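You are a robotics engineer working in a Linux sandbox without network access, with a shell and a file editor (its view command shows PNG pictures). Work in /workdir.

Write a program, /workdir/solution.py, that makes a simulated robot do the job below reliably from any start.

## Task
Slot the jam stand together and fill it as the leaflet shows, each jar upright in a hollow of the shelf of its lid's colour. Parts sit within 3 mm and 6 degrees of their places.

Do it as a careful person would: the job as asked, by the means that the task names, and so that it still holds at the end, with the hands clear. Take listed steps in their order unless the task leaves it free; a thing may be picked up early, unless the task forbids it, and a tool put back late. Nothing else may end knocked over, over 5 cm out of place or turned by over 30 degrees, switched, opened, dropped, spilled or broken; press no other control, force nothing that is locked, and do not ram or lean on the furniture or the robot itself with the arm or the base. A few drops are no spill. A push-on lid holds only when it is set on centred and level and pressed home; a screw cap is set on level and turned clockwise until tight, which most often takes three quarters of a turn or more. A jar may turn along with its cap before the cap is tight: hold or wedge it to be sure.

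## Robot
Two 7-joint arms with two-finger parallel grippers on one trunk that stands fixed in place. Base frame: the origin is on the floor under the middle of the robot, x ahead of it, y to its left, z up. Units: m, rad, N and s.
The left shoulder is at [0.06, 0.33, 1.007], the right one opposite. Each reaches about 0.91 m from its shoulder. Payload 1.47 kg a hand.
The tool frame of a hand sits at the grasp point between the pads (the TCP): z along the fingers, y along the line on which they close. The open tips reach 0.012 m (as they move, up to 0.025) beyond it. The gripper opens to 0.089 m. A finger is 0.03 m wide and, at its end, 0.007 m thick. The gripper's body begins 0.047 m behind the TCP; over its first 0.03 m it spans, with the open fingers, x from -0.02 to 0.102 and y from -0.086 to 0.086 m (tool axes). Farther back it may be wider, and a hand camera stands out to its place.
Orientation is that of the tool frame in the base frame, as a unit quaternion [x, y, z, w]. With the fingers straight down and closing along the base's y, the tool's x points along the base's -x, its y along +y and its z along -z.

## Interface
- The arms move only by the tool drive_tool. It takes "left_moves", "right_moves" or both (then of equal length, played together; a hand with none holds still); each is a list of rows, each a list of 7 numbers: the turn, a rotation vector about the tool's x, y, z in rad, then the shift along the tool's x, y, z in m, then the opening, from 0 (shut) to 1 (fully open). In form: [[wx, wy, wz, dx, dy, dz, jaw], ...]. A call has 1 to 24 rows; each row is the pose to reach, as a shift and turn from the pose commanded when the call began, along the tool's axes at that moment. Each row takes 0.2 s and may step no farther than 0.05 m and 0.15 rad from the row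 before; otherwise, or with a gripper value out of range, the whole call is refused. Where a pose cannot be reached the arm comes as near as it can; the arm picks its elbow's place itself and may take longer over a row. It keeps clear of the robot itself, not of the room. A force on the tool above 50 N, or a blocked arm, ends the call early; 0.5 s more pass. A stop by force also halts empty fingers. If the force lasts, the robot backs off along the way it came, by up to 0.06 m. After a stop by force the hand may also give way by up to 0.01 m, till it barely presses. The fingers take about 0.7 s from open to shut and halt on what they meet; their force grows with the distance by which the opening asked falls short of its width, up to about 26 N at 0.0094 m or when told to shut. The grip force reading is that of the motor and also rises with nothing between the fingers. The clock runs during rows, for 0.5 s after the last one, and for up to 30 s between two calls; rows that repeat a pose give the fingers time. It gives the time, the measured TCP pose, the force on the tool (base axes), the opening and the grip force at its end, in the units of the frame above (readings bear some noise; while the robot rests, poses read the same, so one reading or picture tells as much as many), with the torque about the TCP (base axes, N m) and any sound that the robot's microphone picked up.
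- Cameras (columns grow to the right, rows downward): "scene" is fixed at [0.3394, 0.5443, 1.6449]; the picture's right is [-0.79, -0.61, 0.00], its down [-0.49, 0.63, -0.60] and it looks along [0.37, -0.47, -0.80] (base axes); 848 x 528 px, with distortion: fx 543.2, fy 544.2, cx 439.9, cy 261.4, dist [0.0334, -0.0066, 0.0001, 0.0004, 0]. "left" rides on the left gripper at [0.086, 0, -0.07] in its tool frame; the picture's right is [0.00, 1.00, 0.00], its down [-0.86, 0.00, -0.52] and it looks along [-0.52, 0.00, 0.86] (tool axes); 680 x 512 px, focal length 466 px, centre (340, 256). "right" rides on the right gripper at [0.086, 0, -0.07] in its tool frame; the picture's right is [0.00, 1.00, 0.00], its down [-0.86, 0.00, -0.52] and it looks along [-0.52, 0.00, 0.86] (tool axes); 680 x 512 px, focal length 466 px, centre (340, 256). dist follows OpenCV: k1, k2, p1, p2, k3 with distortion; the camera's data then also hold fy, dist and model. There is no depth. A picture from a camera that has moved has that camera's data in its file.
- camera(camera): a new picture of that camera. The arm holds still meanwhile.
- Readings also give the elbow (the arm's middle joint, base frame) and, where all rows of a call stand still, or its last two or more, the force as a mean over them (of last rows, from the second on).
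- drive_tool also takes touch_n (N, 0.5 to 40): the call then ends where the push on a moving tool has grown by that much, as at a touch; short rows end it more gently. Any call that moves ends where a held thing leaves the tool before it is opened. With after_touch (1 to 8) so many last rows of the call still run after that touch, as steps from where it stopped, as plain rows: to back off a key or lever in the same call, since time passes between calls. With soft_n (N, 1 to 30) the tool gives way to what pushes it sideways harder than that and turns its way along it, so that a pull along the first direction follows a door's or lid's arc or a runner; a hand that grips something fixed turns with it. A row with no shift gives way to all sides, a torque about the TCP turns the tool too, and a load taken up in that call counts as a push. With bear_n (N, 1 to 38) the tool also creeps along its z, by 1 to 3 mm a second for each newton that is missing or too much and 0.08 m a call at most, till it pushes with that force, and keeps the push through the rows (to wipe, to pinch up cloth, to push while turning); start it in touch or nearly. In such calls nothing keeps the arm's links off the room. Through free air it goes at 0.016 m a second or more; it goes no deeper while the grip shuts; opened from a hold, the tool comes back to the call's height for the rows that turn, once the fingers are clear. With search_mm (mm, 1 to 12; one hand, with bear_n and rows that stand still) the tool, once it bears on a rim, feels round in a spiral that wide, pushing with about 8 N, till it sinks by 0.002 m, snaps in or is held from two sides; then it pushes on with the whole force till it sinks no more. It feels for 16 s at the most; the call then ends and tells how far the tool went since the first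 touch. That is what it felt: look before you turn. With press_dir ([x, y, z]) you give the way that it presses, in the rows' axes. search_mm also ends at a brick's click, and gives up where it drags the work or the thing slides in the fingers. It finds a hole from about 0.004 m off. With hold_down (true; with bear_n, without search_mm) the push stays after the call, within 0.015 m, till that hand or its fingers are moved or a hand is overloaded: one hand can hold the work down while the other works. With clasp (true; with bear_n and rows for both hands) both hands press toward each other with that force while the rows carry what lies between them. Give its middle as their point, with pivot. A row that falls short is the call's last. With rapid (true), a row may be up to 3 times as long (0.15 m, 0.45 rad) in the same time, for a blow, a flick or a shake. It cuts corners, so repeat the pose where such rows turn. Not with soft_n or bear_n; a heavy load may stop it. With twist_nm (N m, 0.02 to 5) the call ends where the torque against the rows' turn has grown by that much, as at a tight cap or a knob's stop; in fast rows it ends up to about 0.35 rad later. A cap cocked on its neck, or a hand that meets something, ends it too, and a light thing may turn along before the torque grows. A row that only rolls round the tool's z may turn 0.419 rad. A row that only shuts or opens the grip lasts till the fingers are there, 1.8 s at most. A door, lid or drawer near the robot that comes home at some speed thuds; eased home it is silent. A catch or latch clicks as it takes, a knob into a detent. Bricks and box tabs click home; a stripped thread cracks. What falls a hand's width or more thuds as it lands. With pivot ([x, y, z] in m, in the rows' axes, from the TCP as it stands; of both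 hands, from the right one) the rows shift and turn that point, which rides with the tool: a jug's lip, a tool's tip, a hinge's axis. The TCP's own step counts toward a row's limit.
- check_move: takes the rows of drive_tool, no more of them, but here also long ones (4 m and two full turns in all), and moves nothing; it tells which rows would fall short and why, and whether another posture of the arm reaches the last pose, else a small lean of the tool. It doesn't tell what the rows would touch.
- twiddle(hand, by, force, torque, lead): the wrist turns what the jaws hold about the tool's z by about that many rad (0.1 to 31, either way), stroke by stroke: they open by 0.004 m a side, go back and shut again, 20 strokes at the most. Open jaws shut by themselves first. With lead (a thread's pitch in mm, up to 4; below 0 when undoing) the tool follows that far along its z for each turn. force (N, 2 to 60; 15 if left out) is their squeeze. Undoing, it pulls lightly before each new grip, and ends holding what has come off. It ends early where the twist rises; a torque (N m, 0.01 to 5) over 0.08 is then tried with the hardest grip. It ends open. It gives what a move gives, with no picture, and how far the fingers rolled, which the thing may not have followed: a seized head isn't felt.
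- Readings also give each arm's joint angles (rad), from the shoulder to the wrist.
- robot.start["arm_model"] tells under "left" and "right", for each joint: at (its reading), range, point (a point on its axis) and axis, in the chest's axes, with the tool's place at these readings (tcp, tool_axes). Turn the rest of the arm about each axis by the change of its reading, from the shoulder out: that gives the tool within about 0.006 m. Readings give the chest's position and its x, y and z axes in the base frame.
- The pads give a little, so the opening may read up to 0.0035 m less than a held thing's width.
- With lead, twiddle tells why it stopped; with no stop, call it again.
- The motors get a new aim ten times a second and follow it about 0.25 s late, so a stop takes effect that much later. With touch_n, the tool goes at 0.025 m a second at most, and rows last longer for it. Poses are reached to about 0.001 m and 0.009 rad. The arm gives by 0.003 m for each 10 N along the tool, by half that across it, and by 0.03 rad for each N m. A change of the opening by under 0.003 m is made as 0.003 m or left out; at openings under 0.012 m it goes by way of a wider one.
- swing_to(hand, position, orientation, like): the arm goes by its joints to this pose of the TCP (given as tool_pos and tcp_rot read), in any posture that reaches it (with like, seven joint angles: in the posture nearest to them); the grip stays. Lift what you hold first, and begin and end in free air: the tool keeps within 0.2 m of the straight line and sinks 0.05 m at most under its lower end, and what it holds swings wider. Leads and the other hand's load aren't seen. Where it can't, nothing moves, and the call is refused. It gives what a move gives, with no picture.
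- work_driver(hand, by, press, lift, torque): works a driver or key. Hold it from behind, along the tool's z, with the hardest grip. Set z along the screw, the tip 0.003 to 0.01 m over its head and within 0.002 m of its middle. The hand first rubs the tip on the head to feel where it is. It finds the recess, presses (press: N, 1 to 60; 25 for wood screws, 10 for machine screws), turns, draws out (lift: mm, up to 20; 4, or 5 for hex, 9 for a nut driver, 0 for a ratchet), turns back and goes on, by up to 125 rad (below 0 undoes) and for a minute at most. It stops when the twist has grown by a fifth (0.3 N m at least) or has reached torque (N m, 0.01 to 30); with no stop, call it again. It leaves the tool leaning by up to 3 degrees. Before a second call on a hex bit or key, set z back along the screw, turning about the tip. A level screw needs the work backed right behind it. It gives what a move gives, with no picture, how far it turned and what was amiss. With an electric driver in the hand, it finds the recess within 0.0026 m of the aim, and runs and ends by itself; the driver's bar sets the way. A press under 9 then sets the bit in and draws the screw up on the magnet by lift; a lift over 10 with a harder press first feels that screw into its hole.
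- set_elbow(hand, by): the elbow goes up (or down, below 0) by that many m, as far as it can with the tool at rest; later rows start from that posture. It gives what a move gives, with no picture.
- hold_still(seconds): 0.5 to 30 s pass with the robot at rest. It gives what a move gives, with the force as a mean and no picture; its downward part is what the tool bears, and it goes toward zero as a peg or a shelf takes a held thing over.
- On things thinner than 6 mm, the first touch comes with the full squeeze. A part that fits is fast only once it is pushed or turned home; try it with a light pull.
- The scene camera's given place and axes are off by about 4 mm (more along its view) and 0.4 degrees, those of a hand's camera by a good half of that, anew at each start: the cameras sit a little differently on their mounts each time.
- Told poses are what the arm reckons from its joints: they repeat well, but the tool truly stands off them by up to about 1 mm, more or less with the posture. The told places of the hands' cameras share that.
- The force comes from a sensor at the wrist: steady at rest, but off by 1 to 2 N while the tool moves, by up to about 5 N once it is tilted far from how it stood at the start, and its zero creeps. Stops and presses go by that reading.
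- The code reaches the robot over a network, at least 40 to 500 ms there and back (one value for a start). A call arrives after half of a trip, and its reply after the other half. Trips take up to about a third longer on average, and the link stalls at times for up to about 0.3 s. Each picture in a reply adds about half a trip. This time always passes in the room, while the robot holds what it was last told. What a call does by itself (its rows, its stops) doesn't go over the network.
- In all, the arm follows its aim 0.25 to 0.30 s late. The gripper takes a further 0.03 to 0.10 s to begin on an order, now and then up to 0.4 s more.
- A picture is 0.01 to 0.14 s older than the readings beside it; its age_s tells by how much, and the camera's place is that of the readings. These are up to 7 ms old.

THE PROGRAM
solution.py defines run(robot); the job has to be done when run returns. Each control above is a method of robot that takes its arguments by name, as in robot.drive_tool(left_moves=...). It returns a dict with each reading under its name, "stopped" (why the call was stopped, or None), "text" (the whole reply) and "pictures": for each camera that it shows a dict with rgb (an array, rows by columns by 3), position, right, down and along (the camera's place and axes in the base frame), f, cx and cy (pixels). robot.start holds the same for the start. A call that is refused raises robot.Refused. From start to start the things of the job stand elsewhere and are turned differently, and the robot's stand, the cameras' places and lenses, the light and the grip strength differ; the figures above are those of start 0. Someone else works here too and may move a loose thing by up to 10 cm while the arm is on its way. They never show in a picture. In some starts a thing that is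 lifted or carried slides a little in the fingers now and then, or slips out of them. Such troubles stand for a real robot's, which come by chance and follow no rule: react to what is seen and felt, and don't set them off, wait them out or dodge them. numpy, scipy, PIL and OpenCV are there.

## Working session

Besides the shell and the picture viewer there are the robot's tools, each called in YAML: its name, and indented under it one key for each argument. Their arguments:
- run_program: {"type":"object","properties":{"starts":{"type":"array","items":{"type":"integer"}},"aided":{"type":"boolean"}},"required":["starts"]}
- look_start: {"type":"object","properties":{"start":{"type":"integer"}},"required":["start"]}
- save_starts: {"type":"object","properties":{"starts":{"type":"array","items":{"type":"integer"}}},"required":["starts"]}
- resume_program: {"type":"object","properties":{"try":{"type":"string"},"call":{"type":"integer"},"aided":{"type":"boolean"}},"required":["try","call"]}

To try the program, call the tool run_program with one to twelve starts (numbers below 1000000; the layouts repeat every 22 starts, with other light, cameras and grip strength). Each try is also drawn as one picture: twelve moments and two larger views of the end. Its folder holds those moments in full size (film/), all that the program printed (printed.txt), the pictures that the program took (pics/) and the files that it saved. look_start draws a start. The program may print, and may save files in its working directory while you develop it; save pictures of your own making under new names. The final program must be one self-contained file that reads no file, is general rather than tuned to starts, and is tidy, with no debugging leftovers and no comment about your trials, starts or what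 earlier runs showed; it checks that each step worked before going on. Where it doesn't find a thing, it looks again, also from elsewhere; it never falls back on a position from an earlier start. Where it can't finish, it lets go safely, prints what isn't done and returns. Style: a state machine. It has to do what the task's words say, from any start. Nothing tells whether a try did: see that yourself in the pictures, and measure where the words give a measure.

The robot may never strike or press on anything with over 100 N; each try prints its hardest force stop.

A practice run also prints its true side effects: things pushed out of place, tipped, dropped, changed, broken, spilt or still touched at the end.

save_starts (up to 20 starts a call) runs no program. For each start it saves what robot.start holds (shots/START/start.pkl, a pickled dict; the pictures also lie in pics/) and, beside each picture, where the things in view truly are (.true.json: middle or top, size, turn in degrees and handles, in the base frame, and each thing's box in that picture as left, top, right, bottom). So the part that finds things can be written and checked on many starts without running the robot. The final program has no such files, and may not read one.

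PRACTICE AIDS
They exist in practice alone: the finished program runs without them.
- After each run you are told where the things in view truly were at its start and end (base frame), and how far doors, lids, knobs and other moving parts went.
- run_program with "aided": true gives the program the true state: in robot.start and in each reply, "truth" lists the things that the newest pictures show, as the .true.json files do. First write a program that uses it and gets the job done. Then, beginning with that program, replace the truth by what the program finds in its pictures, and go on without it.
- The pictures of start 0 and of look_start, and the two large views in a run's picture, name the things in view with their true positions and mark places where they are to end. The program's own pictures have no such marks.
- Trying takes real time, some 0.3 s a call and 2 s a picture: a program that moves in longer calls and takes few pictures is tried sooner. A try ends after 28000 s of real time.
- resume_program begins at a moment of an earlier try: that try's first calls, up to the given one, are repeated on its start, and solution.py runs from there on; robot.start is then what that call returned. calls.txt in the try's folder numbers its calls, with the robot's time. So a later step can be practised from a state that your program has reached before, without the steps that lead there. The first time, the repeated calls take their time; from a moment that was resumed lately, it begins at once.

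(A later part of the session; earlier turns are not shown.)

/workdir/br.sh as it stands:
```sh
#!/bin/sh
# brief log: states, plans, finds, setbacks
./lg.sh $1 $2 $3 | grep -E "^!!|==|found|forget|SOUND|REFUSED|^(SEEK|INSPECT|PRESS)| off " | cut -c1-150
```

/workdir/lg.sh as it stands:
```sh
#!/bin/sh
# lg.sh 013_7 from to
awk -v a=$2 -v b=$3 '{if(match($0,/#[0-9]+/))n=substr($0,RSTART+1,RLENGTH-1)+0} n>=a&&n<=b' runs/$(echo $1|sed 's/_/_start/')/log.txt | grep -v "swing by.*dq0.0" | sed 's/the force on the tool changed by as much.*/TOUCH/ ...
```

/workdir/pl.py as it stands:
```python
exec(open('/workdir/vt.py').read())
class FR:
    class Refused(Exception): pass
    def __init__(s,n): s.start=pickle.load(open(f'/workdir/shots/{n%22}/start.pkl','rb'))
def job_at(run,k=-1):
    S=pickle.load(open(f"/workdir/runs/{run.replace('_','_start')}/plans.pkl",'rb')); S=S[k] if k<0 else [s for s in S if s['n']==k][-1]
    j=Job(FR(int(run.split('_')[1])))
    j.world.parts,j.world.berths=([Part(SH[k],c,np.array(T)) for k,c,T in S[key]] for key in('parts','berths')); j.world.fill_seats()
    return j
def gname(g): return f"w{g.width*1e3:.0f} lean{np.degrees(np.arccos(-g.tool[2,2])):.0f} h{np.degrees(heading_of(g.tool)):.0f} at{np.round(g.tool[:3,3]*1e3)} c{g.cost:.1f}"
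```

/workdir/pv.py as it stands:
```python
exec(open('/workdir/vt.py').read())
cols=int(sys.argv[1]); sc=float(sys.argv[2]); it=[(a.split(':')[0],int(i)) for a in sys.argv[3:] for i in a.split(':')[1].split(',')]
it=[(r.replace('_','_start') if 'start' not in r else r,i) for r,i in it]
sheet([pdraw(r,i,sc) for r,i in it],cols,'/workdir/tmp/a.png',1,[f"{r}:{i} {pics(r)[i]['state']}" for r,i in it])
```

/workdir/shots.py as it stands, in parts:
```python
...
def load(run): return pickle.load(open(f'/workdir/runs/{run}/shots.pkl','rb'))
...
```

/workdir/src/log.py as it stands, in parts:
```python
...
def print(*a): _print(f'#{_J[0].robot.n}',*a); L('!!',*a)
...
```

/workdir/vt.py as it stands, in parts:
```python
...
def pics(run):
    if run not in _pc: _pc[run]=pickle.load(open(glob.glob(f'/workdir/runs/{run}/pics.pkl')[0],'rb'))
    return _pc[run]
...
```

```bash
cd /workdir && python3 pv.py 3 0.8 048_166:27,28,29,30,33,34; ./lg.sh 048_166 660 700 | grep -v "     fit" | head -50; ./lg.sh 048_166 760 790 | grep -v "     fit"
```

```text
  #660 t1317 r n4  at[563.6 -105.5 961.9] home[0.2 -0.6 110.0] F[-0.1 -0.6 0.4] w46.7  
CHECK #660 t1317
  #661 t1319 r n5  at[563.3 -105.3 961.4] err[-0.1 -0.3 -0.1] F[-0.2 -0.4 0.2] w46.7  
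  #663 pic 156 right
  off ja[0.5 0.2 -0.3]
PLAN #663 t1320
  == red jar right cost 0.8 lean 10 at[-2.1 -0.0 -0.3] w38 from[590.5 -349.6 797.2] to[618.3 -93.0 852.8] 
APPROACH #663 t1320
  #665 t1330 r n27  at[588.0 -349.9 906.2] err[-0.4 -0.5 -0.6] F[0.1 -0.5 0.2] w46.7  [0.2 0.1 -0.3 2.1 0.1 0.7 -0.1]
  #667 pic 157 right
  #668 t1333 r n8  at[588.7 -349.0 837.9] err[-0.6 -0.6 -0.8] F[0.3 -0.3 0.4] w46.7  
  #669 pic 158 right
GRASP #669 t1333
  #670 t1336 r n2 T3 at[588.3 -349.5 796.2] err[-0.9 -0.6 -0.5] F[0.2 0.0 0.2] w46.7  
  #671 t1337 r n2  at[588.2 -349.7 796.3] err[-1.0 -0.8 -0.4] F[0.2 -0.5 0.4] w36.8  
  #672 pic 159 right
  #673 t1339 r n1  at[588.8 -348.9 816.5] err[-0.4 -0.0 -0.2] F[0.0 -0.7 -0.5] w37.1  
CARRY #673 t1339
  #674 t1340 r n43  at[588.5 -348.9 891.8] err[-28.8 -259.7 -20.3] F[-0.2 -0.1 -0.1] w27.5  the held thing left the tool; the command [0.2 0.2 -0.2 2.1 0.1 0.7 -0.1]
!! CARRY: the part left the fingers
RECOVER #674 t1340
  #675 t1342 r n2  at[588.8 -349.1 892.0] err[-0.4 -0.2 0.1] F[0.0 -0.2 0.0] w27.5  
  #676 t1343 r n3  at[588.5 -349.2 972.4] err[-0.7 -0.3 0.5] F[0.2 -0.8 0.0] w27.5  
     forget red jar [591.6 -346.5 892.5]
SEEK #676 t1343
  #677 t1345 r n14  at[562.7 -433.2 1000.6] err[12.2 41.9 0.1] F[0.2 -1.0 0.2] w89.0 injected drop [0.1 -0.1 -0.4 2.2 0.6 0.8 -0.6]
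!! SEEK: the move was stopped
RECOVER #677 t1345
  #678 t1347 r n2  at[562.6 -433.2 1000.6] err[-0.7 0.4 0.1] F[0.2 -0.9 0.4] w89.0  
  #679 t1348 r n3  at[562.5 -433.0 1080.7] err[-0.8 0.6 0.2] F[0.2 -0.8 0.5] w89.0  
SEEK #679 t1348
  #680 t1352 r n14  at[556.8 -335.1 995.2] err[-0.8 0.1 -0.3] F[0.3 -1.1 0.5] w89.0  [0.2 -0.2 -0.4 2.3 1.0 0.8 -1.0]
  #681 pic 160 right
  #682 t1356 r n14  at[474.0 -215.4 979.2] err[-1.0 0.1 -1.0] F[0.2 -1.1 -0.3] w89.0  [0.7 -0.4 -0.1 2.8 1.0 -0.4 -0.8]
  #683 pic 161 right
  #684 t1358 r n4  at[473.1 -215.0 1100.0] err[-1.9 0.5 0.0] F[0.3 -0.9 -0.1] w89.0  
  #685 t1362 r swing by[50.4 131.9 0.2] dq3.1 off0.2 
  #686 t1365 r n10  at[523.8 -83.1 999.7] err[-0.0 -0.1 0.2] F[0.2 -0.9 -0.3] w89.0  [1.2 -0.0 -0.5 2.1 -1.0 0.9 0.9]
  #687 pic 162 right
     found red jar at[652.8 -327.9 773.4] z[95.4 29.9 0.6]
PLAN #687 t1365
  == red jar right cost 3.9 lean 60 at[-15.5 -0.0 2.9] w38 from[652.8 -327.9 773.3] to[620.0 -93.0 851.6] 
APPROACH #687 t1365
  #689 t1402 r n25  at[643.1 -288.5 891.5] err[-0.2 -0.8 -0.3] F[-0.5 -0.1 0.0] w46.7  [0.4 1.1 -0.5 0.8 0.0 1.9 -0.2]
  #691 pic 163 right
  #692 t1405 r n9  at[648.0 -307.6 827.0] err[-0.5 -0.4 -0.1] F[-0.2 -0.1 0.1] w46.7  [0.4 1.1 -0.5 0.9 0.0 1.7 -0.2]
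  #693 pic 164 right
GRASP #693 t1405
  #694 t1408 r n2 T3 at[652.1 -319.3 791.9] err[-0.7 0.9 4.2] F[-0.3 -0.9 0.6] w46.7  TOUCH
  #695 t1410 r n2  at[652.1 -319.2 792.2] err[-0.3 -0.4 0.3] F[-0.2 -0.3 1.1] w37.1  
  #760 t1477 r n1  at[632.1 -108.6 865.0] home[4.4 1.4 8.6] F[-0.9 -1.1 0.5] w37.1  
  #761 t1479 r n2 T3 at[632.1 -108.2 862.6] home[4.4 1.8 6.2] F[-0.3 -1.0 1.9] w37.1  TOUCH
  #762 t1480 r n2 T5 at[632.1 -108.3 862.6] home[4.4 1.7 6.2] F[-0.5 -1.0 2.0] w37.1  TOUCH
  #763 t1481 r n1  at[632.0 -108.4 866.4] home[4.3 1.6 10.0] F[-0.7 -1.6 0.4] w37.1  
  #764 t1482 r n1 T3 at[633.2 -108.0 865.6] home[5.5 2.0 9.2] F[-0.6 -1.3 0.8] w37.1  
  #765 pic 177 right
  #766 t1483 r n1  at[632.5 -109.3 864.6] home[5.0 0.0 8.3] F[-0.6 -1.0 1.0] w37.1  
  #767 t1484 r n2 T3 at[632.7 -109.0 862.4] home[5.2 0.3 6.1] F[-0.3 -1.0 1.7] w37.1  TOUCH
  #768 t1486 r n2 T5 at[632.7 -109.0 862.4] home[5.2 0.3 6.1] F[-0.4 -1.1 1.9] w37.1  TOUCH
  #769 t1486 r n1  at[632.4 -109.0 866.5] home[4.9 0.3 10.2] F[-0.3 -1.1 0.7] w37.1  
  #770 t1487 r n1 T3 at[633.2 -108.2 866.0] home[5.7 1.1 9.7] F[-0.4 -1.0 0.6] w37.1  
  #771 pic 178 right
  #772 t1488 r n1  at[634.3 -109.1 865.4] home[6.7 0.4 9.0] F[-0.3 -0.8 0.8] w37.1  
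  #773 t1490 r n2 T3 at[634.7 -109.9 862.4] home[7.1 -0.4 6.0] F[-0.3 -1.2 1.5] w37.1  TOUCH
  #774 t1491 r n2 T5 at[635.2 -109.2 862.5] home[7.6 0.3 6.1] F[-0.5 -1.5 1.4] w37.1  TOUCH
  #775 t1492 r n1  at[635.8 -108.0 865.7] home[8.2 1.5 9.3] F[-0.5 -1.2 0.9] w37.1  
!! SEAT: the arm fell short
RECOVER #775 t1492
CARRY #775 t1492
  #776 t1495 r n11  at[627.9 -110.5 916.4] err[0.3 -1.0 -0.0] F[-0.4 -1.0 0.9] w37.1  [-0.0 0.8 0.1 1.3 0.9 1.6 -2.1]
  #778 pic 179 right
SEAT #778 t1496
  #779 t1499 r n11  at[628.0 -110.1 873.8] home[-0.3 -0.3 17.6] F[-0.7 -1.2 0.6] w37.1  [-0.0 0.9 0.1 1.3 0.9 1.5 -2.2]
  #780 t1500 r n1 T3 at[628.0 -110.4 866.5] home[-0.3 -0.6 10.3] F[-0.6 -1.0 0.6] w37.1  
  #781 pic 180 right
  #782 t1501 r n1  at[628.0 -110.4 865.7] home[-0.2 -0.8 9.7] F[-0.8 -1.0 0.8] w37.1  
  #783 t1503 r n2 T3 at[627.8 -109.6 856.4] home[-0.4 0.0 0.4] F[-0.7 -1.3 1.8] w37.1  TOUCH
RELEASE #783 t1503
  #784 t1504 r n2  at[627.8 -109.6 856.3] home[-0.4 0.0 0.3] F[-0.6 -1.1 1.1] w47.4  
  #785 t1506 r n1  at[628.2 -109.4 876.0] home[0.0 0.2 20.0] F[-1.1 -1.2 0.8] w47.4  
  #786 t1507 r n4  at[629.1 -110.1 967.0] home[0.9 -0.5 111.0] F[-0.9 -0.9 1.3] w47.4  
CHECK #786 t1507
  #787 t1509 r n5  at[628.9 -109.8 966.5] err[0.0 -0.4 0.1] F[-0.7 -1.0 1.0] w47.4  
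  #789 pic 181 right
  off ja[0.6 0.5 0.2]
PLAN #789 t1510
  == red jar right cost 0.9 lean 10 at[-2.1 -0.0 -0.3] w38 from[544.3 -231.2 796.9] to[676.5 -84.8 853.3] 
APPROACH #789 t1510
  #790 t1517 r n24  at[542.3 -232.0 906.5] err[0.0 -0.4 -0.1] F[-0.1 -0.7 -0.1] w47.4  [0.1 0.0 0.1 2.2 0.0 0.7 -0.1]
```

View /workdir/tmp/a.png

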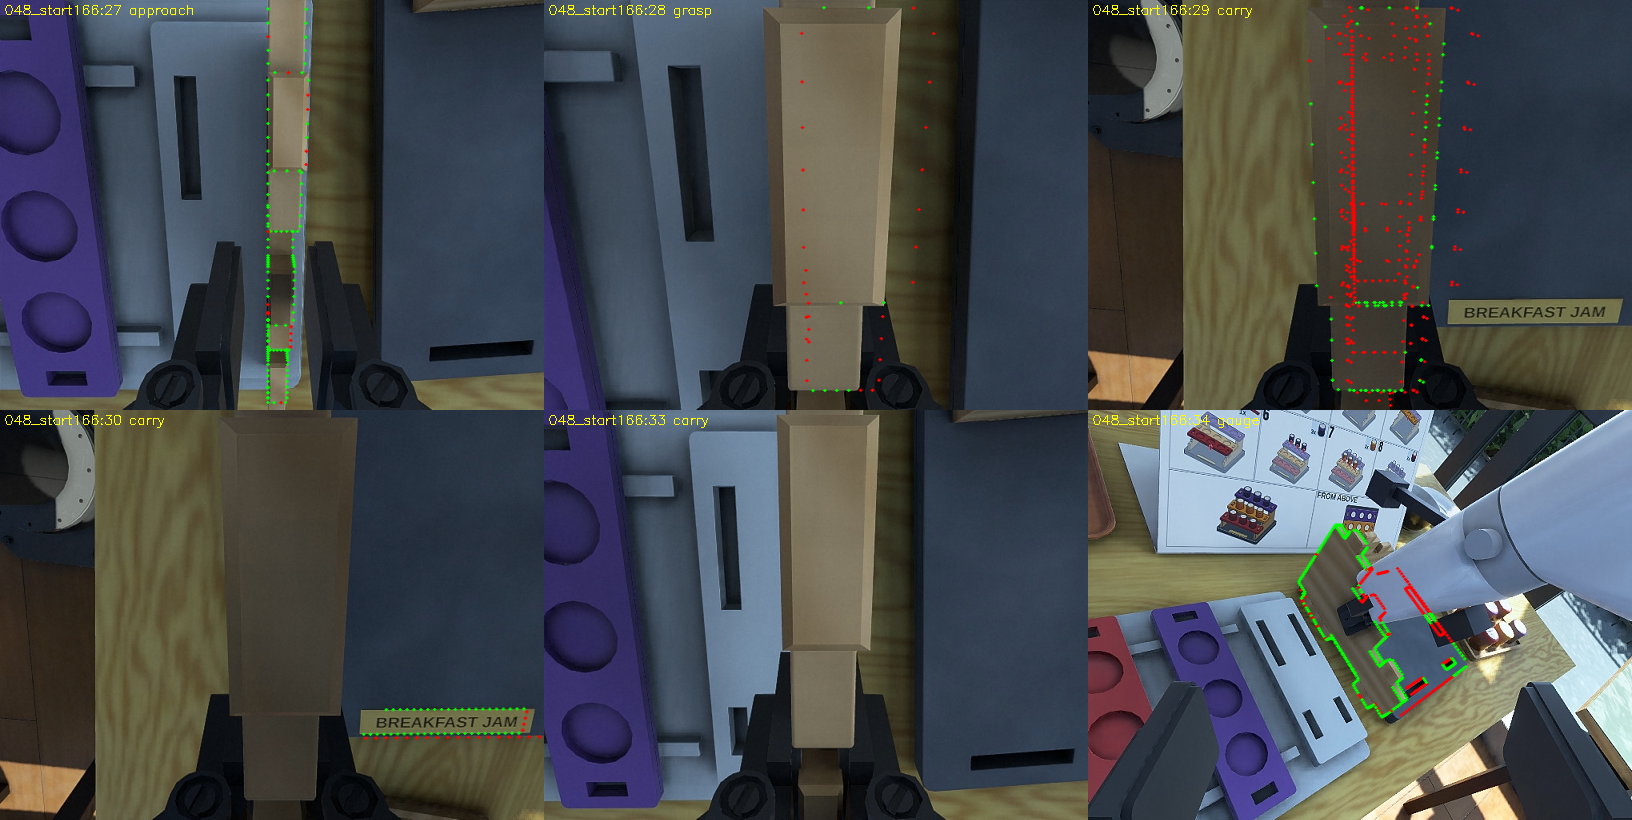

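```bash
cd /workdir && ./br.sh 048_175 460 730 | head -60; grep -n "pic " runs/048_start175/log.txt | awk -F'#' '{split($2,a," "); if (a[1]>470 && a[1]<520) print $0}'
```

```text
  off ja[-0.9 0.1 0.1]
  == purple jar right cost 0.6 lean 10 at[-2.1 -0.0 -0.3] w38 from[620.0 -391.2 797.6] to[692.5 -154.2 908.4] 
  #471 SOUND ['heard: thud']
!! CARRY: the part left the fingers
     forget purple jar [661.0 -262.3 983.4]
SEEK #473 t906
SEEK #481 t922
SEEK #489 t962
SEEK #498 t1006
SEEK #508 t1046
SEEK #520 t1088
SEEK #528 t1119
SEEK #537 t1154
  == purple jar right cost 0.9 lean 20 at[-4.1 -0.0 -0.8] w38 from[682.3 -340.0 797.7] to[692.7 -152.5 908.1] 
  off ja[-0.7 0.1 0.5]
SEEK #570 t1247
SEEK #578 t1264
SEEK #586 t1304
SEEK #595 t1343
SEEK #605 t1382
SEEK #617 t1423
SEEK #625 t1454
SEEK #634 t1491
SEEK #643 t1530
SEEK #651 t1565
SEEK #659 t1605
SEEK #668 t1645
SEEK #678 t1686
SEEK #690 t1727
SEEK #698 t1758
SEEK #707 t1795
!! Not done: still to be put in: purple jar, orange jar, orange jar, orange jar, red jar, red jar, red jar
!! t 1859.0 MB 505
900:  #475 pic 111 right
902:  #477 pic 112 right
906:  #481 pic 113 right
939:  #483 pic 114 right
941:  #485 pic 115 right
945:  #489 pic 116 right
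970:  #492 pic 117 right
972:  #494 pic 118 right
976:  #498 pic 119 right
1005:  #504 pic 120 left
1007:  #506 pic 121 left
1009:  #508 pic 122 left
1017:  #514 pic 123 right
1019:  #516 pic 124 right
```

```bash
cd /workdir && python3 - <<'P'
import pickle,numpy as np
P=pickle.load(open('runs/048_start175/pics.pkl','rb'))
print(len(P))
seen={}
for i,p in enumerate(P[111:],111):
    for t in p['truth'] or []:
        if 'purple' in str(t.get('name','')) and 'jar' in str(t.get('name','')):
            seen.setdefault(t['name'],[]).append((i,t.get('middle') or t.get('top')))
for k,v in seen.items(): print(k,len(v),v[:3],v[-1])
print(P[111]['truth'][:2] if P[111]['truth'] else None)
P
python3 pv.py 3 0.8 048_175:111,112,113,114,115,116
```

```text
190
purple jar shelf 79 [(111, None), (112, None), (113, None)] (189, None)
purple jam jar 236 [(111, None), (111, None), (111, None)] (189, None)
[{'name': 'slate foot', 'centre': [0.631, -0.149, 0.76], 'size': [0.23, 0.21, 0.02], 'yaw': -95.0, 'tilt': 0, 'foot_top_z': [0.75, 0.77]}, {'name': 'stepped side', 'centre': [0.638, -0.053, 0.817], 'size': [0.009, 0.183, 0.117], 'yaw': -94.0, 'tilt': 0, 'foot_top_z': [0.758, 0.875]}]
```

View /workdir/tmp/a.png

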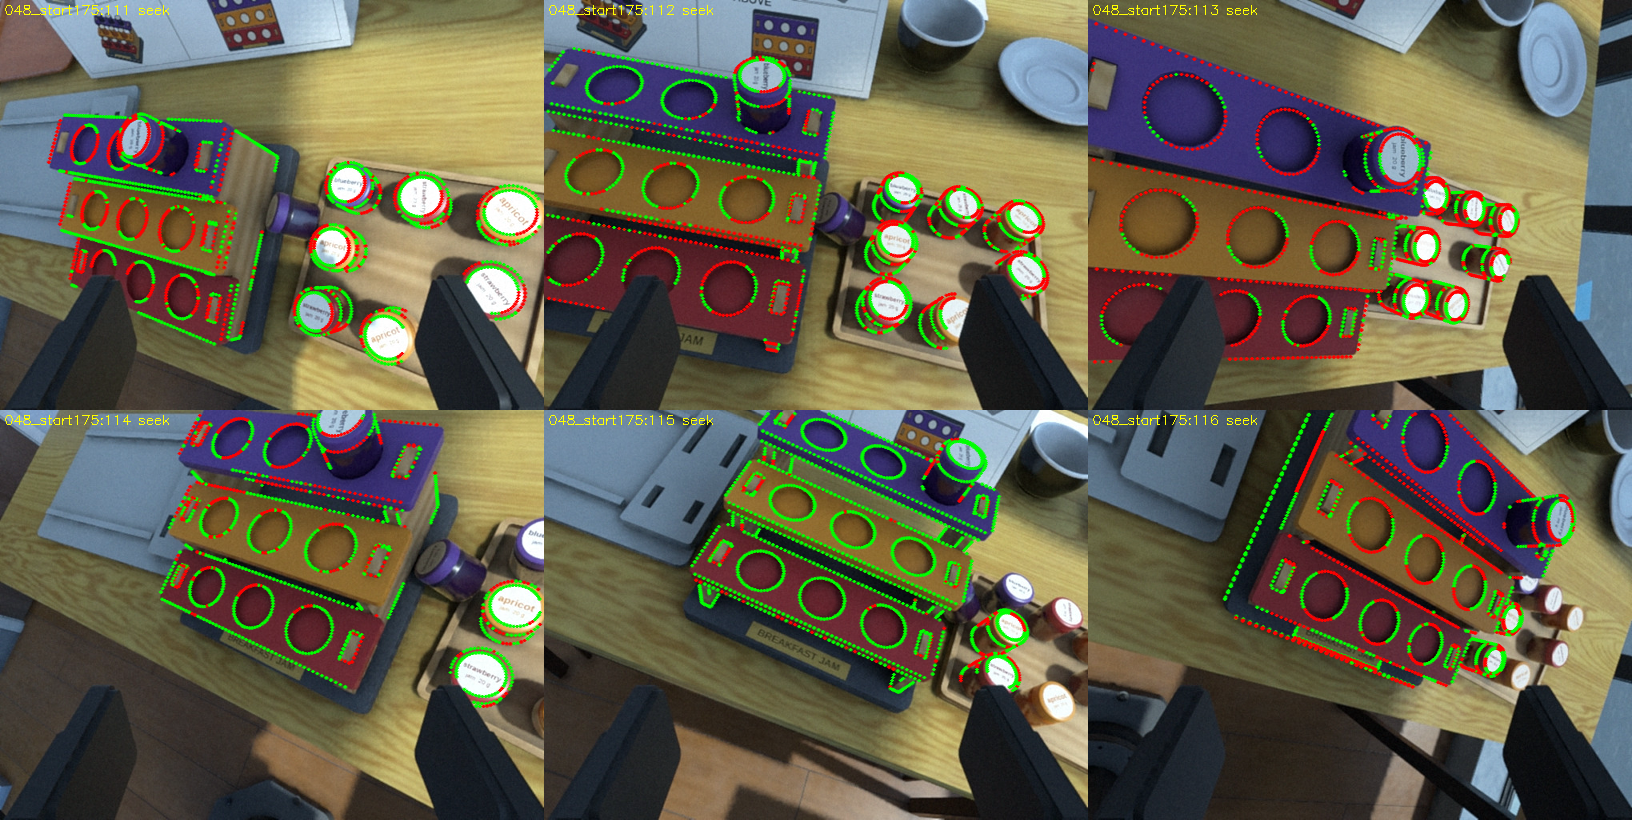

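```bash
cd /workdir && cat src/c_vision.py; ls tmp/*.py | head -80
```

```text
# ---------------------------------------------------------------- pictures and edge fitting

class View:
    """One picture with its camera; `mount` corrects the told camera pose."""

    def __init__(self, picture, mount=np.eye(4), screens=NOTHING):
        u, _, vt = np.linalg.svd(np.array([picture[k] for k in ("right", "down", "along")]).T)
        self.told = pose(picture["position"], u @ vt)
        self.mount = mount
        self.screens = screens
        self.focal = np.array([picture["f"], picture.get("fy", picture["f"])])
        self.middle = np.array([picture["cx"], picture["cy"]]) - 0.5
        self.radial = picture.get("dist", (0.0, 0.0))[:2]
        self.rgb = np.asarray(picture["rgb"], np.float32)
        self.image = np.log(cv2.GaussianBlur(self.rgb, (0, 0), 0.7) + 30)

    @property
    def camera(self):
        return self.told @ self.mount

    @property
    def eye(self):
        return self.camera[:3, 3]

    def screened(self, boxes):
        self.screens = Boxes.join([self.screens, boxes])
        return self

    def project(self, points):
        local = apply(inverse(self.camera), points)
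        flat = np.where(local[..., 2:] > 0.01, local[..., :2] / np.maximum(local[..., 2:], 0.01), 2.0)
        r2 = np.minimum((flat ** 2).sum(-1, keepdims=True), 1.5)
        return self.middle + self.focal * flat * (1 + self.radial[0] * r2 + self.radial[1] * r2 ** 2)

    def holds(self, pixels, border=4):
        return ((pixels > border) & (pixels < np.array(self.rgb.shape[1::-1]) - 1 - border)).all(-1)

    def shows(self, points, others=NOTHING):
        seen = self.holds(self.project(points))
        seen[seen] = ~Boxes.join([self.screens, others]).hide(self.eye, points[seen])
        return seen

    def sample(self, pixels):
        grid = pixels.reshape(len(pixels), -1, 2).astype(np.float32)
        values = cv2.remap(self.image, grid, None, cv2.INTER_LINEAR, borderMode=cv2.BORDER_REPLICATE)
        return values.reshape(*pixels.shape[:-1], 3)


def visible_edges(view, shape, T, others):
    """The edges that stand out in the picture: outlines, and creases between two broad faces."""
    edges = shape.edges.at(T)
    sight = view.eye - edges.point
    distance = np.linalg.norm(sight, axis=1, keepdims=True)
    breadth = np.einsum("nki,ni->nk", edges.normals, sight) * edges.widths * view.focal[0] / distance ** 2
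    mirroring = shape.glossy & (breadth.max(1) > 1.4) & (breadth.max(1) < 5)
    keep = (breadth.prod(1) < 0) & ~mirroring | (breadth.min(1) > 5)
    keep &= abs((edges.along * sight / distance).sum(1)) < 0.95
    keep[keep] = view.shows(edges.point[keep], others if shape.convex else Boxes.join([others, shape.boxes.at(T)]))
    return shape.edges.only(keep)


def seek_edges(view, edges, reach):
    """For each edge point: the nearest strong edge in the picture, its normal and its strength."""
    pixels = view.project(edges.point)
    along = view.project(edges.point + edges.along * MM) - pixels
    along /= np.linalg.norm(along, axis=1, keepdims=True)
    normal = np.c_[along[:, 1], -along[:, 0]]
    steps = np.arange(-2 * reach - 3, 2 * reach + 4) / 2
    grid = (pixels[:, None, None] + steps[:, None, None] * normal[:, None, None]
            + np.arange(-2, 3)[:, None] * along[:, None, None])
    profile = np.exp(view.sample(grid)).mean(2)
    rise = (profile[:, 2:] - profile[:, :-2]) / profile.mean((1, 2), keepdims=True)
    slope = np.linalg.norm(rise, axis=2) * (rise.sum(2) * edges.tone[:, None] >= 0)
    before, here, after = slope[:, :-2], slope[:, 1:-1], slope[:, 2:]
    peak = here * ((here >= before) & (here > after))
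    best = np.argmax(peak * np.exp(-(steps[2:-2] / reach) ** 2), 1)
    before, here, after, peak = (a[np.arange(len(best)), best] for a in (before, here, after, peak))
    offset = steps[2:-2][best] + np.clip(0.25 * (after - before) / (2 * here - before - after + 1e-9), -0.3, 0.3)
    return pixels + offset[:, None] * normal, normal, peak ** 2 / (peak ** 2 + 0.04 ** 2)


def spread(tilt, yaw, across, up):
    """Expected errors of a pose as six twists in the base's axes, from degrees and millimetres."""
    return np.diag([tilt * DEG, tilt * DEG, yaw * DEG, across * MM, across * MM, up * MM])


def leverage(view, edges):
    """For each edge point, the level direction in which a shift of the part would show there."""
    across = np.cross(edges.along, edges.point - view.eye)
    return across[:, :2] / np.linalg.norm(across, axis=1, keepdims=True)


def firmness(view, shape, T, others):
    """How many visible edge points hold a shape in the level direction in which the fewest do."""
    pulls = leverage(view, visible_edges(view, shape, T, others).at(T))
    return np.linalg.eigvalsh(pulls.T @ pulls)[0]


@dataclass
class Fit:
    """A measured pose, the share of its `count` edge points that agree, and the weight of its twists."""
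    pose: np.ndarray
    support: float = 0.0
    count: int = 0
    information: np.ndarray = None

    @property
    def evidence(self):
        return self.support * self.count / (self.count + 10)

    @property
    def proof(self):
        """How many more points agree than would by chance."""
        return (self.support - 0.5) * self.count


def fit(views, shape, guess, doubt, others=NOTHING, reaches=(8, 5, 3, 2, 2), draw=np.zeros(6)):
    """Lay a shape's edges on the pictures, beginning `draw` times the expected errors off the guess."""
    doubt = adjoint(pose(axes=guess[:3, :3].T)) @ doubt
    prior = np.linalg.inv(doubt @ doubt.T)
    T = guess @ from_twist(doubt @ draw)
    for reach in reaches:
        seen = [(view, visible_edges(view, shape, T, others)) for view in views]
        seen = [(view, edges) for view, edges in seen if len(edges.point) >= 12]
        if not seen:
            return Fit(guess)
        found, normal, strength = map(np.concatenate, zip(*(seek_edges(v, edges.at(T), reach) for v, edges in seen)))

        def misfit(P):
            return ((np.concatenate([v.project(apply(P, edges.point)) for v, edges in seen]) - found) * normal).sum(1)

        error = misfit(T)
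        J = np.array([misfit(T @ from_twist(step)) - error for step in np.eye(6) * 1e-5]).T / 1e-5
        for scale in (0.7, 0.45, 0.3, 0.3):
            weight = strength / (1 + (error / (scale * reach + 0.3)) ** 2) ** 2
            information = J.T @ (weight[:, None] * J)
            pull = J.T @ (weight * error) + prior @ twist_of(inverse(guess) @ T)
            T = T @ from_twist(-np.linalg.solve(information + prior, pull))
            error = misfit(T)
    zoom = np.concatenate([v.focal[0] / np.linalg.norm(edges.at(T).point - v.eye, axis=1) for v, edges in seen])
    agree = strength * (abs(error) < np.maximum(1.2, 0.25 * MM * zoom))
    pulls = (np.concatenate([leverage(v, edges.at(T)) for v, edges in seen]) @ polygon(0, 0, 1, 36).T) ** 2
    weakest = ((agree @ pulls + 2) / (pulls.sum(0) + 2)).min()
    return Fit(T, min(agree.mean(), weakest + 0.15), len(found), information)


def bettered(best, others):
    """A fit or, as long as it fails to take hold, whichever of the others is clearly better."""
    while best.count and best.support <= 0.78 and (other := next(others, None)):
        if other.support > best.support + max(0.08, 10 / best.count):
            best = other
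    return best


def refit(views, shape, guess, doubt, others, starts=12, reaches=(8, 5, 3, 2, 2)):
    """A fit that starts again from round the guess where it fails to take hold."""
    draws = np.random.default_rng(0).normal(size=(starts, 6))
    return bettered(fit(views, shape, guess, doubt, others, reaches),
                    (fit(views, shape, guess, doubt, others, reaches, draw) for draw in draws))


MOUNT_SPREAD = np.array([0.005, 0.005, 0.005, 3 * MM, 3 * MM, 5 * MM])
ARM_SPREAD = np.array([0.0006, 0.0006, 0.0006, 0.3 * MM, 0.3 * MM, 0.3 * MM])


def calibrate(sightings):
    """The mount that brings one camera's sightings (view, part, fit) of level parts into agreement."""
    views = list(dict.fromkeys(view for view, _, _ in sightings))
    parts = list(dict.fromkeys(part for _, part, _ in sightings))
    spread = np.r_[MOUNT_SPREAD, np.tile(ARM_SPREAD, len(views)), np.ones(3 * len(parts))]
    normal, pull = np.diag(spread ** -2), np.zeros(len(spread))
    for view, part, seen in sightings:
        in_camera = inverse(view.camera) @ seen.pose
        v, p = 6 + 6 * views.index(view), 6 + 6 * len(views) + 3 * parts.index(part)
        J = np.zeros((6, len(spread)))
        J[:, :6] = J[:, v:v + 6] = adjoint(inverse(in_camera))
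        J[2:5, p:p + 3] = -np.eye(3)
        normal += J.T @ seen.information @ J
        pull += J.T @ seen.information @ twist_of(inverse(view.told @ in_camera) @ part.pose)
    return from_twist(np.linalg.solve(normal, pull)[:6])


# ---------------------------------------------------------------- searching a picture

class EdgeMaps:
    """How well pictures, laid flat on planes of some heights, show edges of each direction."""

    def __init__(self, views, area, cell, radius, others):
        self.views, self.cell, self.others = views, cell, others
        self.rim = int(radius / cell) + 2
        ticks = (np.arange(low - self.rim * cell, high + self.rim * cell, cell) for low, high in zip(*area))
        self.xy = np.stack(np.meshgrid(*ticks, indexing="ij"), -1)
        self.planes = {}

    def flatten(self, view, z):
        """Where the plane is seen, the gradient's squares, and the gradient of brightness."""
        points = np.dstack([self.xy, np.full(self.xy.shape[:2], z)])
        pixels = view.project(points).astype(np.float32)
        blur = 0.4 * self.cell * view.focal[0] / max(view.eye[2] - z, 0.05)
        flat = cv2.remap(cv2.GaussianBlur(view.image, (0, 0), blur), pixels, None, cv2.INTER_LINEAR)
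        sparse = points[::3, ::3]
        seen = view.shows(sparse.reshape(-1, 3), self.others).reshape(sparse.shape[:2])
        seen = seen.repeat(3, 0).repeat(3, 1)[:len(flat), :flat.shape[1]] & view.holds(pixels)
        gx, gy = np.gradient(flat, axis=(0, 1))
        squares = np.array([np.einsum("ijc,ijc->ij", a, b) for a, b in ((gx, gx), (gx, gy), (gy, gy))])
        return seen, *(seen * squares / (squares[0] + squares[2] + 0.07 ** 2)), gx.sum(2), gy.sum(2)

    def plane(self, storey):
        """Maps for 16 directions of edges that are brighter on their left, then for 8 of either tone."""
        if storey not in self.planes:
            total, count = np.zeros((16, *self.xy.shape[:2]), np.float32), np.float32(0.3)
            for view in self.views:
                seen, xx, xy, yy, gx, gy = self.flatten(view, storey * self.cell)
                count = count + seen
                for sector, (y, x) in enumerate(np.float32(polygon(0, 0, 1, 16)[:8] * (1, -1))):
                    strength = (x * x * xx + 2 * x * y * xy + y * y * yy) ** 2
                    rising = strength * (x * gx + y * gy > 0)
                    total[sector] += rising
                    total[sector + 8] += strength - rising
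            layers = np.concatenate([total, total[:8] + total[8:]])
            self.planes[storey] = ((layers + 0.1) / count * 255).astype(np.uint8)
        return self.planes[storey]

    def score(self, edges):
        """Mean strength of the edges, for each place of the area that they may be shifted to."""
        sector = np.round(np.arctan2(edges.along[:, 1], edges.along[:, 0]) * 8 / np.pi).astype(int)
        layers = np.where(edges.tone == 0, 16 + sector % 8, (sector + 8 * (edges.tone < 0)) % 16)
        cells = np.round(edges.point / self.cell).astype(int) + (self.rim, self.rim, 0)
        rows, columns = (size - 2 * self.rim for size in self.xy.shape[:2])
        total = np.zeros((rows, columns), np.uint16)
        for (i, j, storey), layer in zip(cells.tolist(), layers.tolist()):
            total += self.plane(storey)[layer, i:i + rows, j:j + columns]
        return total / np.float32(255 * len(cells))


def plan_view(shape, attitude, most=110):
    """A sample of the near-level edges that show from straight above."""
    edges = shape.edges.at(attitude)
    rise = edges.normals[..., 2]
    sharp = (rise.min(1) < 0.1) | (edges.widths.min(1) > MM)
    edges = edges.only((rise.max(1) >= 0.1) & sharp & (abs(edges.along[:, 2]) < 0.8))
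    if not shape.convex:
        edges = edges.only(~shape.boxes.at(attitude).hide(attitude[:3, 3] + 10 * UP, edges.point))
    return edges.only(np.random.default_rng(0).permutation(len(edges.point))[:most])


def search(maps, shape, attitudes, yaws, most):
    """Likeliest poses of a shape that rests in one of the attitudes, turned and shifted on the level."""
    places = maps.xy[maps.rim:-maps.rim, maps.rim:-maps.rim]
    best, choice, trials = np.zeros(places.shape[:2], np.float32), np.zeros(places.shape[:2], int), []
    for attitude in attitudes:
        edges = plan_view(shape, attitude)
        for turning in (level(0, 0, 0, yaw) for yaw in yaws):
            score = maps.score(edges.at(turning))
            choice[score > best] = len(trials)
            best = np.maximum(best, score)
            trials.append(turning @ attitude)
    poses = []
    while len(poses) < most and best.max() > 0.37:
        peak = np.unravel_index(best.argmax(), best.shape)
        poses.append(level(*places[peak], 0) @ trials[choice[peak]])
        best[abs(places - places[peak]).max(2) < 0.017] = 0
    return poses
tmp/c1.py
tmp/c2.py
tmp/ddraw.py
tmp/dloop.py
tmp/dp.py
tmp/dplan.py
tmp/drop.py
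tmp/dsum.py
tmp/e1.py
tmp/e2.py
tmp/e3.py
tmp/e4.py
tmp/exp_give.py
tmp/g1.py
tmp/gv.py
tmp/h1.py
tmp/h2.py
tmp/h3.py
tmp/hs0.py
tmp/hs1.py
tmp/hs2.py
tmp/hs3.py
tmp/hs4.py
tmp/hs5.py
tmp/j1.py
tmp/lay.py
tmp/lj.py
tmp/lj2.py
tmp/lj3.py
tmp/moved.py
tmp/o215.py
tmp/o215a.py
tmp/o215b.py
tmp/o215c.py
tmp/o232.py
tmp/o232a.py
tmp/o232b.py
tmp/p1.py
tmp/p2.py
tmp/p3.py
tmp/r1.py
tmp/r2.py
tmp/r3.py
tmp/rh.py
tmp/s1.py
tmp/s175.py
tmp/sl.py
tmp/slide.py
tmp/span.py
tmp/tz.py
tmp/v1.py
tmp/v10.py
tmp/v2.py
tmp/v3.py
tmp/v4.py
tmp/v5.py
tmp/v6.py
tmp/v7.py
tmp/v8.py
tmp/v9.py
tmp/w1.py
tmp/w2.py
tmp/w3.py
tmp/w4.py
tmp/w5.py
tmp/w6.py
tmp/w7.py
tmp/w8.py
tmp/w9.py
tmp/why.py
tmp/x1.py
tmp/x2.py
tmp/x3.py
tmp/x4.py
tmp/y1.py
tmp/y10.py
tmp/y2.py
tmp/y3.py
tmp/y4.py
tmp/y5.py
```

```bash
cd /workdir && cat tmp/o215.py; echo ------; cat tmp/o215a.py; echo -----; cat tmp/lj.py; echo ----; cat tmp/lj2.py | head -60; echo ----; cat tmp/lj3.py | head -60; nproc
```

```text
exec(open('/workdir/pl.py').read())
import json,os
RUN='runs/044_start215/pics/'
def ld(name,mount=np.eye(4),w=.089):
    p=json.load(open(RUN+name+'.json')); p=p.get('camera',p) if isinstance(p.get('camera'),dict) else p
    p['rgb']=cv2.imread(RUN+name+'.png')[...,::-1].copy(); v=View(p,mount)
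    v.screens=gripper_boxes(w,camera=False).grown(2*MM).at(v.told@inverse(MOUNT)); return v
def colour(n): return next((c for c in STEP_Y if n.startswith(c)),None)
j=Job(FR(215)); W=j.world
names=sorted(f[:-4] for f in os.listdir(RUN) if f.endswith('png'))
if not os.path.exists('tmp/m215.pkl'):
    W.parts=[Part(p.shape,colour(p.name),p.pose) for p in parts_of(215%22)]
    for h,a in j.arms.items():
        vs=[ld(n) for n in names if n.endswith(h) and not n.startswith('000')][:5]
        j.calibrate_camera(a,vs); print(h,a.calibrated,twist_of(a.mount)*1e3)
    pickle.dump({h:a.mount for h,a in j.arms.items()},open('tmp/m215.pkl','wb'))
M=pickle.load(open('tmp/m215.pkl','rb'))
def world():
    W=World(); W.berths=[Part(p.shape,colour(p.name),p.pose) for p in parts_of(215%22)]
    W.parts=[copy.copy(p) for p in W.berths if p.shape is FOOT or p.shape is JAR and p.colour=='red']
    for s in W.seats:
        T=W.foot.pose@s.place
        if s.shape is JAR and (s.colour=='red' or s.colour=='orange' and T[1,3]<-.03): continue
        W.parts.append(Part(s.shape,s.colour,T))
    W.fill_seats(); return W
------
exec(open('/workdir/tmp/o215.py').read())
W=world(); vs=[ld(f'{n}_right',M['right']) for n in (384,386,390)]; W.register(vs)
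c=np.array([.627,-.038,.860]); res=[]
for tilt in (40,55,70):
  for az in (40,60,80,100):
    R=turn(az*DEG*UP)@turn((0,tilt*DEG,0)); T=pose(c+R[:,2]*.021,R)
    f=fit(vs,JAR,T,spread(5,3,4,8),W.cover(Part(JAR,None,T)),(12,12,8,8,6,4,3,2)); res.append(f)
    print(tilt,az,'%.2f %d %.0f'%(f.support,f.count,f.proof),apply(f.pose,(0,0,-.021))*1e3,f.pose[:3,2],colour_of(vs,JAR,f.pose),JAR.boxes.at(f.pose).clearance(W.solids())*1e3)
f=max(res,key=lambda f:f.proof); pickle.dump(f.pose,open('tmp/T215.pkl','wb'))
ims=[]
for v in vs:
    im=draw(v,JAR,f.pose,None,4,W.cover(Part(JAR,None,f.pose))); x,y=(v.project(c)*4).astype(int); ims.append(im[max(y-280,0):y+280,max(x-280,0):x+280])
sheet(ims,3,'tmp/a.png',1,['']*3)
t0=time.time(); W.discover_anyhow(vs,around(c,.2)); print(W.missing(),time.time()-t0)
-----
exec(open('/workdir/pl.py').read())
runs={}
for f in sorted(glob.glob('runs/0[234]*/plans.pkl')):
    r=f.split('/')[1].replace('start','')
    if r[:3] in('027','028','036','042','026'): runs[int(r[4:])%22]=r
half=int(sys.argv[1]); only=eval(sys.argv[2]) if len(sys.argv)>2 else None
for lay,r in sorted(runs.items()):
    if lay%2!=half: continue
    SS=pickle.load(open(f"/workdir/runs/{r.replace('_','_start')}/plans.pkl",'rb'))
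    for k in range(4):
        if only and (lay,k) not in only: continue
        g=np.random.default_rng(lay*10+k)
        while True:
            j=job_at(r,-int(g.integers(3,11))); W=j.world
            if not W.complete() and W.next_step()[0][0].shape is JAR and W.next_step()[1]: break
        seats,parts=W.next_step(); p=parts[0]; a=p.pose[:2,3]; b=W.goal(seats[0])[:2,3]
        while True:
            xy=a+g.uniform()*(b-a)+g.normal(size=2)*.09
            T=level(*xy,TABLE_Z,g.uniform(0,6.28))@laid(JAR,(90,0,0))
            if JAR.boxes.at(moved(T,3*MM*UP)).clearance(W.solids(p))>0.5*MM and xy[0]>.25 and JAR.boxes.at(moved(T,.03*UP)).clearance(W.backdrop())>0: break
        p.pose=T; t0=time.time(); t=j.planner.transfer_of([p],seats)
        print(lay,k,np.round(xy,2),'%.0fs'%(time.time()-t0),'NONE picks %d'%len(j.planner.holds(p,T)) if not t else f"{t.cost:.1f} {t.arm.hand} {'seat' if t.seat else 'pass' if t.onward else 'relay'}",flush=True)
----
exec(open('/workdir/pl.py').read())
j=job_at('032_81',296); t=j.planner.next_transfer(); print(t and (t.cost,gname(t.grasp),t.seat,t.onward,t.end[:3,2:].T))
j=job_at('032_74',356)
for k in range(4):
    t=j.planner.next_transfer(); print(t and (t.cost,gname(t.grasp),bool(t.seat),bool(t.onward),t.end[:3,2:].T,(t.start@t.grasp.tool)[:3,2]))
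    j.planner.failures[t.arm,t.grasp]+=1
----
exec(open('/workdir/pl.py').read())
runs={}
for f in sorted(glob.glob('runs/0[234]*/plans.pkl')):
    r=f.split('/')[1].replace('start','')
    if r[:3] in('027','028','036','042','026'): runs[int(r[4:])%22]=r
half=int(sys.argv[1])
def res(j,p,seats):
    t=j.planner.transfer_of([p],seats)
    return 'NONE(%d)'%len(j.planner.holds(p,p.pose)) if not t else f"{t.cost:.1f}/{t.grasp.cost:.1f} {'seat' if t.seat else 'pass' if t.onward else 'relay'}"
if half: j=job_at('044_215'); print('215',res(j,j.world.parts[-1],j.world.next_step()[0]))
for lay,r in sorted(runs.items()):
    if lay%2!=half: continue
    out=[]
    for k,kind in enumerate('aabcd'):
        g=np.random.default_rng(lay*10+k)
        while True:
            j=job_at(r,-int(g.integers(3,12))); W=j.world
            if not W.complete() and W.next_step()[0][0].shape is JAR and W.next_step()[1]: break
        seats,parts=W.next_step(); p=parts[0]; s=seats[g.integers(len(seats))]; H=W.goal(s)@level(0,0,-.036)
        while True:
            Y=level(0,0,0,g.uniform(0,6.28))
            if kind=='a': T=H@Y@level(0,-g.uniform(5,14)*MM,-4.5*MM)@laid(JAR,(g.uniform(72,85),0,0))
            if kind=='b': T=H@level(g.uniform(-.03,.03),g.uniform(-.015,.015),0)@Y@laid(JAR,(90,0,0))
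            if kind=='c': T=H@level(0,0,-.006)@laid(JAR,(180,0,0))
            if kind=='d': T=H@Y@level(0,g.uniform(3,15)*MM,-5*MM)@laid(JAR,(g.uniform(9,18),0,0))
            if JAR.boxes.at(T).clearance(W.solids(p,W.bearers(s)[0].part))>-1*MM: break
        p.pose=T; out.append(f'{kind}{p.colour[0]} '+res(j,p,seats))
    print(lay,' | '.join(out),flush=True)
2
```

```bash
cd /workdir && cat pl.py; cat src/dev.py; cat tmp/s175.py | head -30
```

```text
exec(open('/workdir/vt.py').read())
class FR:
    class Refused(Exception): pass
    def __init__(s,n): s.start=pickle.load(open(f'/workdir/shots/{n%22}/start.pkl','rb'))
def job_at(run,k=-1):
    S=pickle.load(open(f"/workdir/runs/{run.replace('_','_start')}/plans.pkl",'rb')); S=S[k] if k<0 else [s for s in S if s['n']==k][-1]
    j=Job(FR(int(run.split('_')[1])))
    j.world.parts,j.world.berths=([Part(SH[k],c,np.array(T)) for k,c,T in S[key]] for key in('parts','berths')); j.world.fill_seats()
    return j
def gname(g): return f"w{g.width*1e3:.0f} lean{np.degrees(np.arccos(-g.tool[2,2])):.0f} h{np.degrees(heading_of(g.tool)):.0f} at{np.round(g.tool[:3,3]*1e3)} c{g.cost:.1f}"

import pickle
np.set_printoptions(precision=1,suppress=True,linewidth=170)
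class Dev:
    def __init__(s,robot):
        s.robot=robot; st=s.r=robot.start; s.shots=[]
        s.kin={h:Kinematics(st['arm_model'][h],np.array(st['chest position'])) for h in ('left','right')} if 'arm_model' in st else None
        s.jaw={h:st[h+'_gripper_width']/FULL_OPENING for h in ('left','right')}
        s.aim={h:s.cur(h) for h in ('left','right')}
        s.T={}
        for t in st.get('truth',[]): s.T.setdefault(t['name'],[]).append(t)
    def cur(s,h): return pose(s.r[h+'_tool_pos'],Rotation.from_quat(s.r[h+'_tcp_rot']).as_matrix())
    def rows(s,h,poses,tag='',**k):
        A=s.aim[h]
        rows=[[*map(float,twist_of(inverse(A)@p)),float(min(1,s.jaw[h]))] for p in poses]
        r=s.r=s.robot.drive_tool(**{h+'_moves':rows},**k); target=poses[-1]
        s.aim[h]=target if not r['stopped'] and 'bear_n' not in k and 'soft_n' not in k else s.cur(h)
        e=Rotation.from_matrix(s.cur(h)[:3,:3]@target[:3,:3].T).as_rotvec()
        extra=[l for l in r['text'].split('\n') if not l.startswith(('left_','right_','clock','chest','left joints','right joints'))]
        if tag: print(tag,'t',r['clock'],'err',(s.cur(h)[:3,3]-target[:3,3])*1e3,'mrad',np.round(e*1e3),'F',r[h+'_force'],'M',r[h+'_moment'],'w',r[h+'_gripper_width'],(r['stopped'] or '')[:160],extra)
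    def drive(s,h,target,w=None,step=0.04,hold=0,tag='',**k):
        if w is not None: s.jaw[h]=w/FULL_OPENING
        A=s.aim[h]; d,a=gap(A,target); n=max(1,int(np.ceil(max(d/step,a/0.14))))
        s.rows(h,[blend(A,target,(i+1)/n) for i in range(n)]+[target]*hold,tag,**k)
    def swing(s,h,target):
        b=s.kin[h].best(target)
        s.r=s.robot.swing_to(hand=h,position=target[:3,3].tolist(),orientation=Rotation.from_matrix(target[:3,:3]).as_quat().tolist(),like=b[1].tolist()); s.aim[h]=target
    def pic(s,c,tag):
        r=s.robot.camera(camera=c); s.shots.append((tag,{k:v for k,v in s.r.items() if k!='pictures'},dict(r['pictures'][c]),r.get('truth'))); return r.get('truth')
    def show(s,names,c='scene'):
        for t in s.pic(c,c):
            if any(n in t['name'] for n in names): print('   truth',t['name'],t['centre'],t['yaw'],t['tilt'],t['foot_top_z'])
    def save(s): pickle.dump(s.shots,open('shots.pkl','wb'))
def P(t,dz): return level(*t['centre'][:2],t['centre'][2]+dz,t['yaw']*DEG)
exec(open('/workdir/pl.py').read())
for i in (20,25,28,29,30,31,33,36):
    v,W,m=pview('048_start175',i); F=W.foot; f0=F.pose.copy()
    W.measure_foot([v]); out=[]
    for s in [p for p in W.parts if p.shape is SIDE and abs(apply(inverse(f0),p.pose[:3,3])[0])<.11]:
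        was=apply(inverse(f0),apply(s.pose,(0,.061,.105)))
        x=np.sign(was[0])*.096; g=F.pose@level(x,0,0)
        r=max((fit([v],SIDE,g@pose(axes=turn((0,a*DEG,0))),adjoint(pose(axes=g[:3,:3]))@np.diag([.1*DEG,2*DEG,.2*DEG,.7*MM,.5*MM,.3*MM]),W.cover(s),(4,3,2,2)) for a in(0,-1,1,-2,2,-3,3)),key=lambda r:r.support)
        out.append(f"was{was*1e3} now{apply(inverse(F.pose),apply(r.pose,(0,.061,.105)))*1e3} n{r.count} s{r.support:.2f}")
    print(i,twist_of(inverse(f0)@F.pose)[2:]*1e3,*out,sep='\n    ')
```

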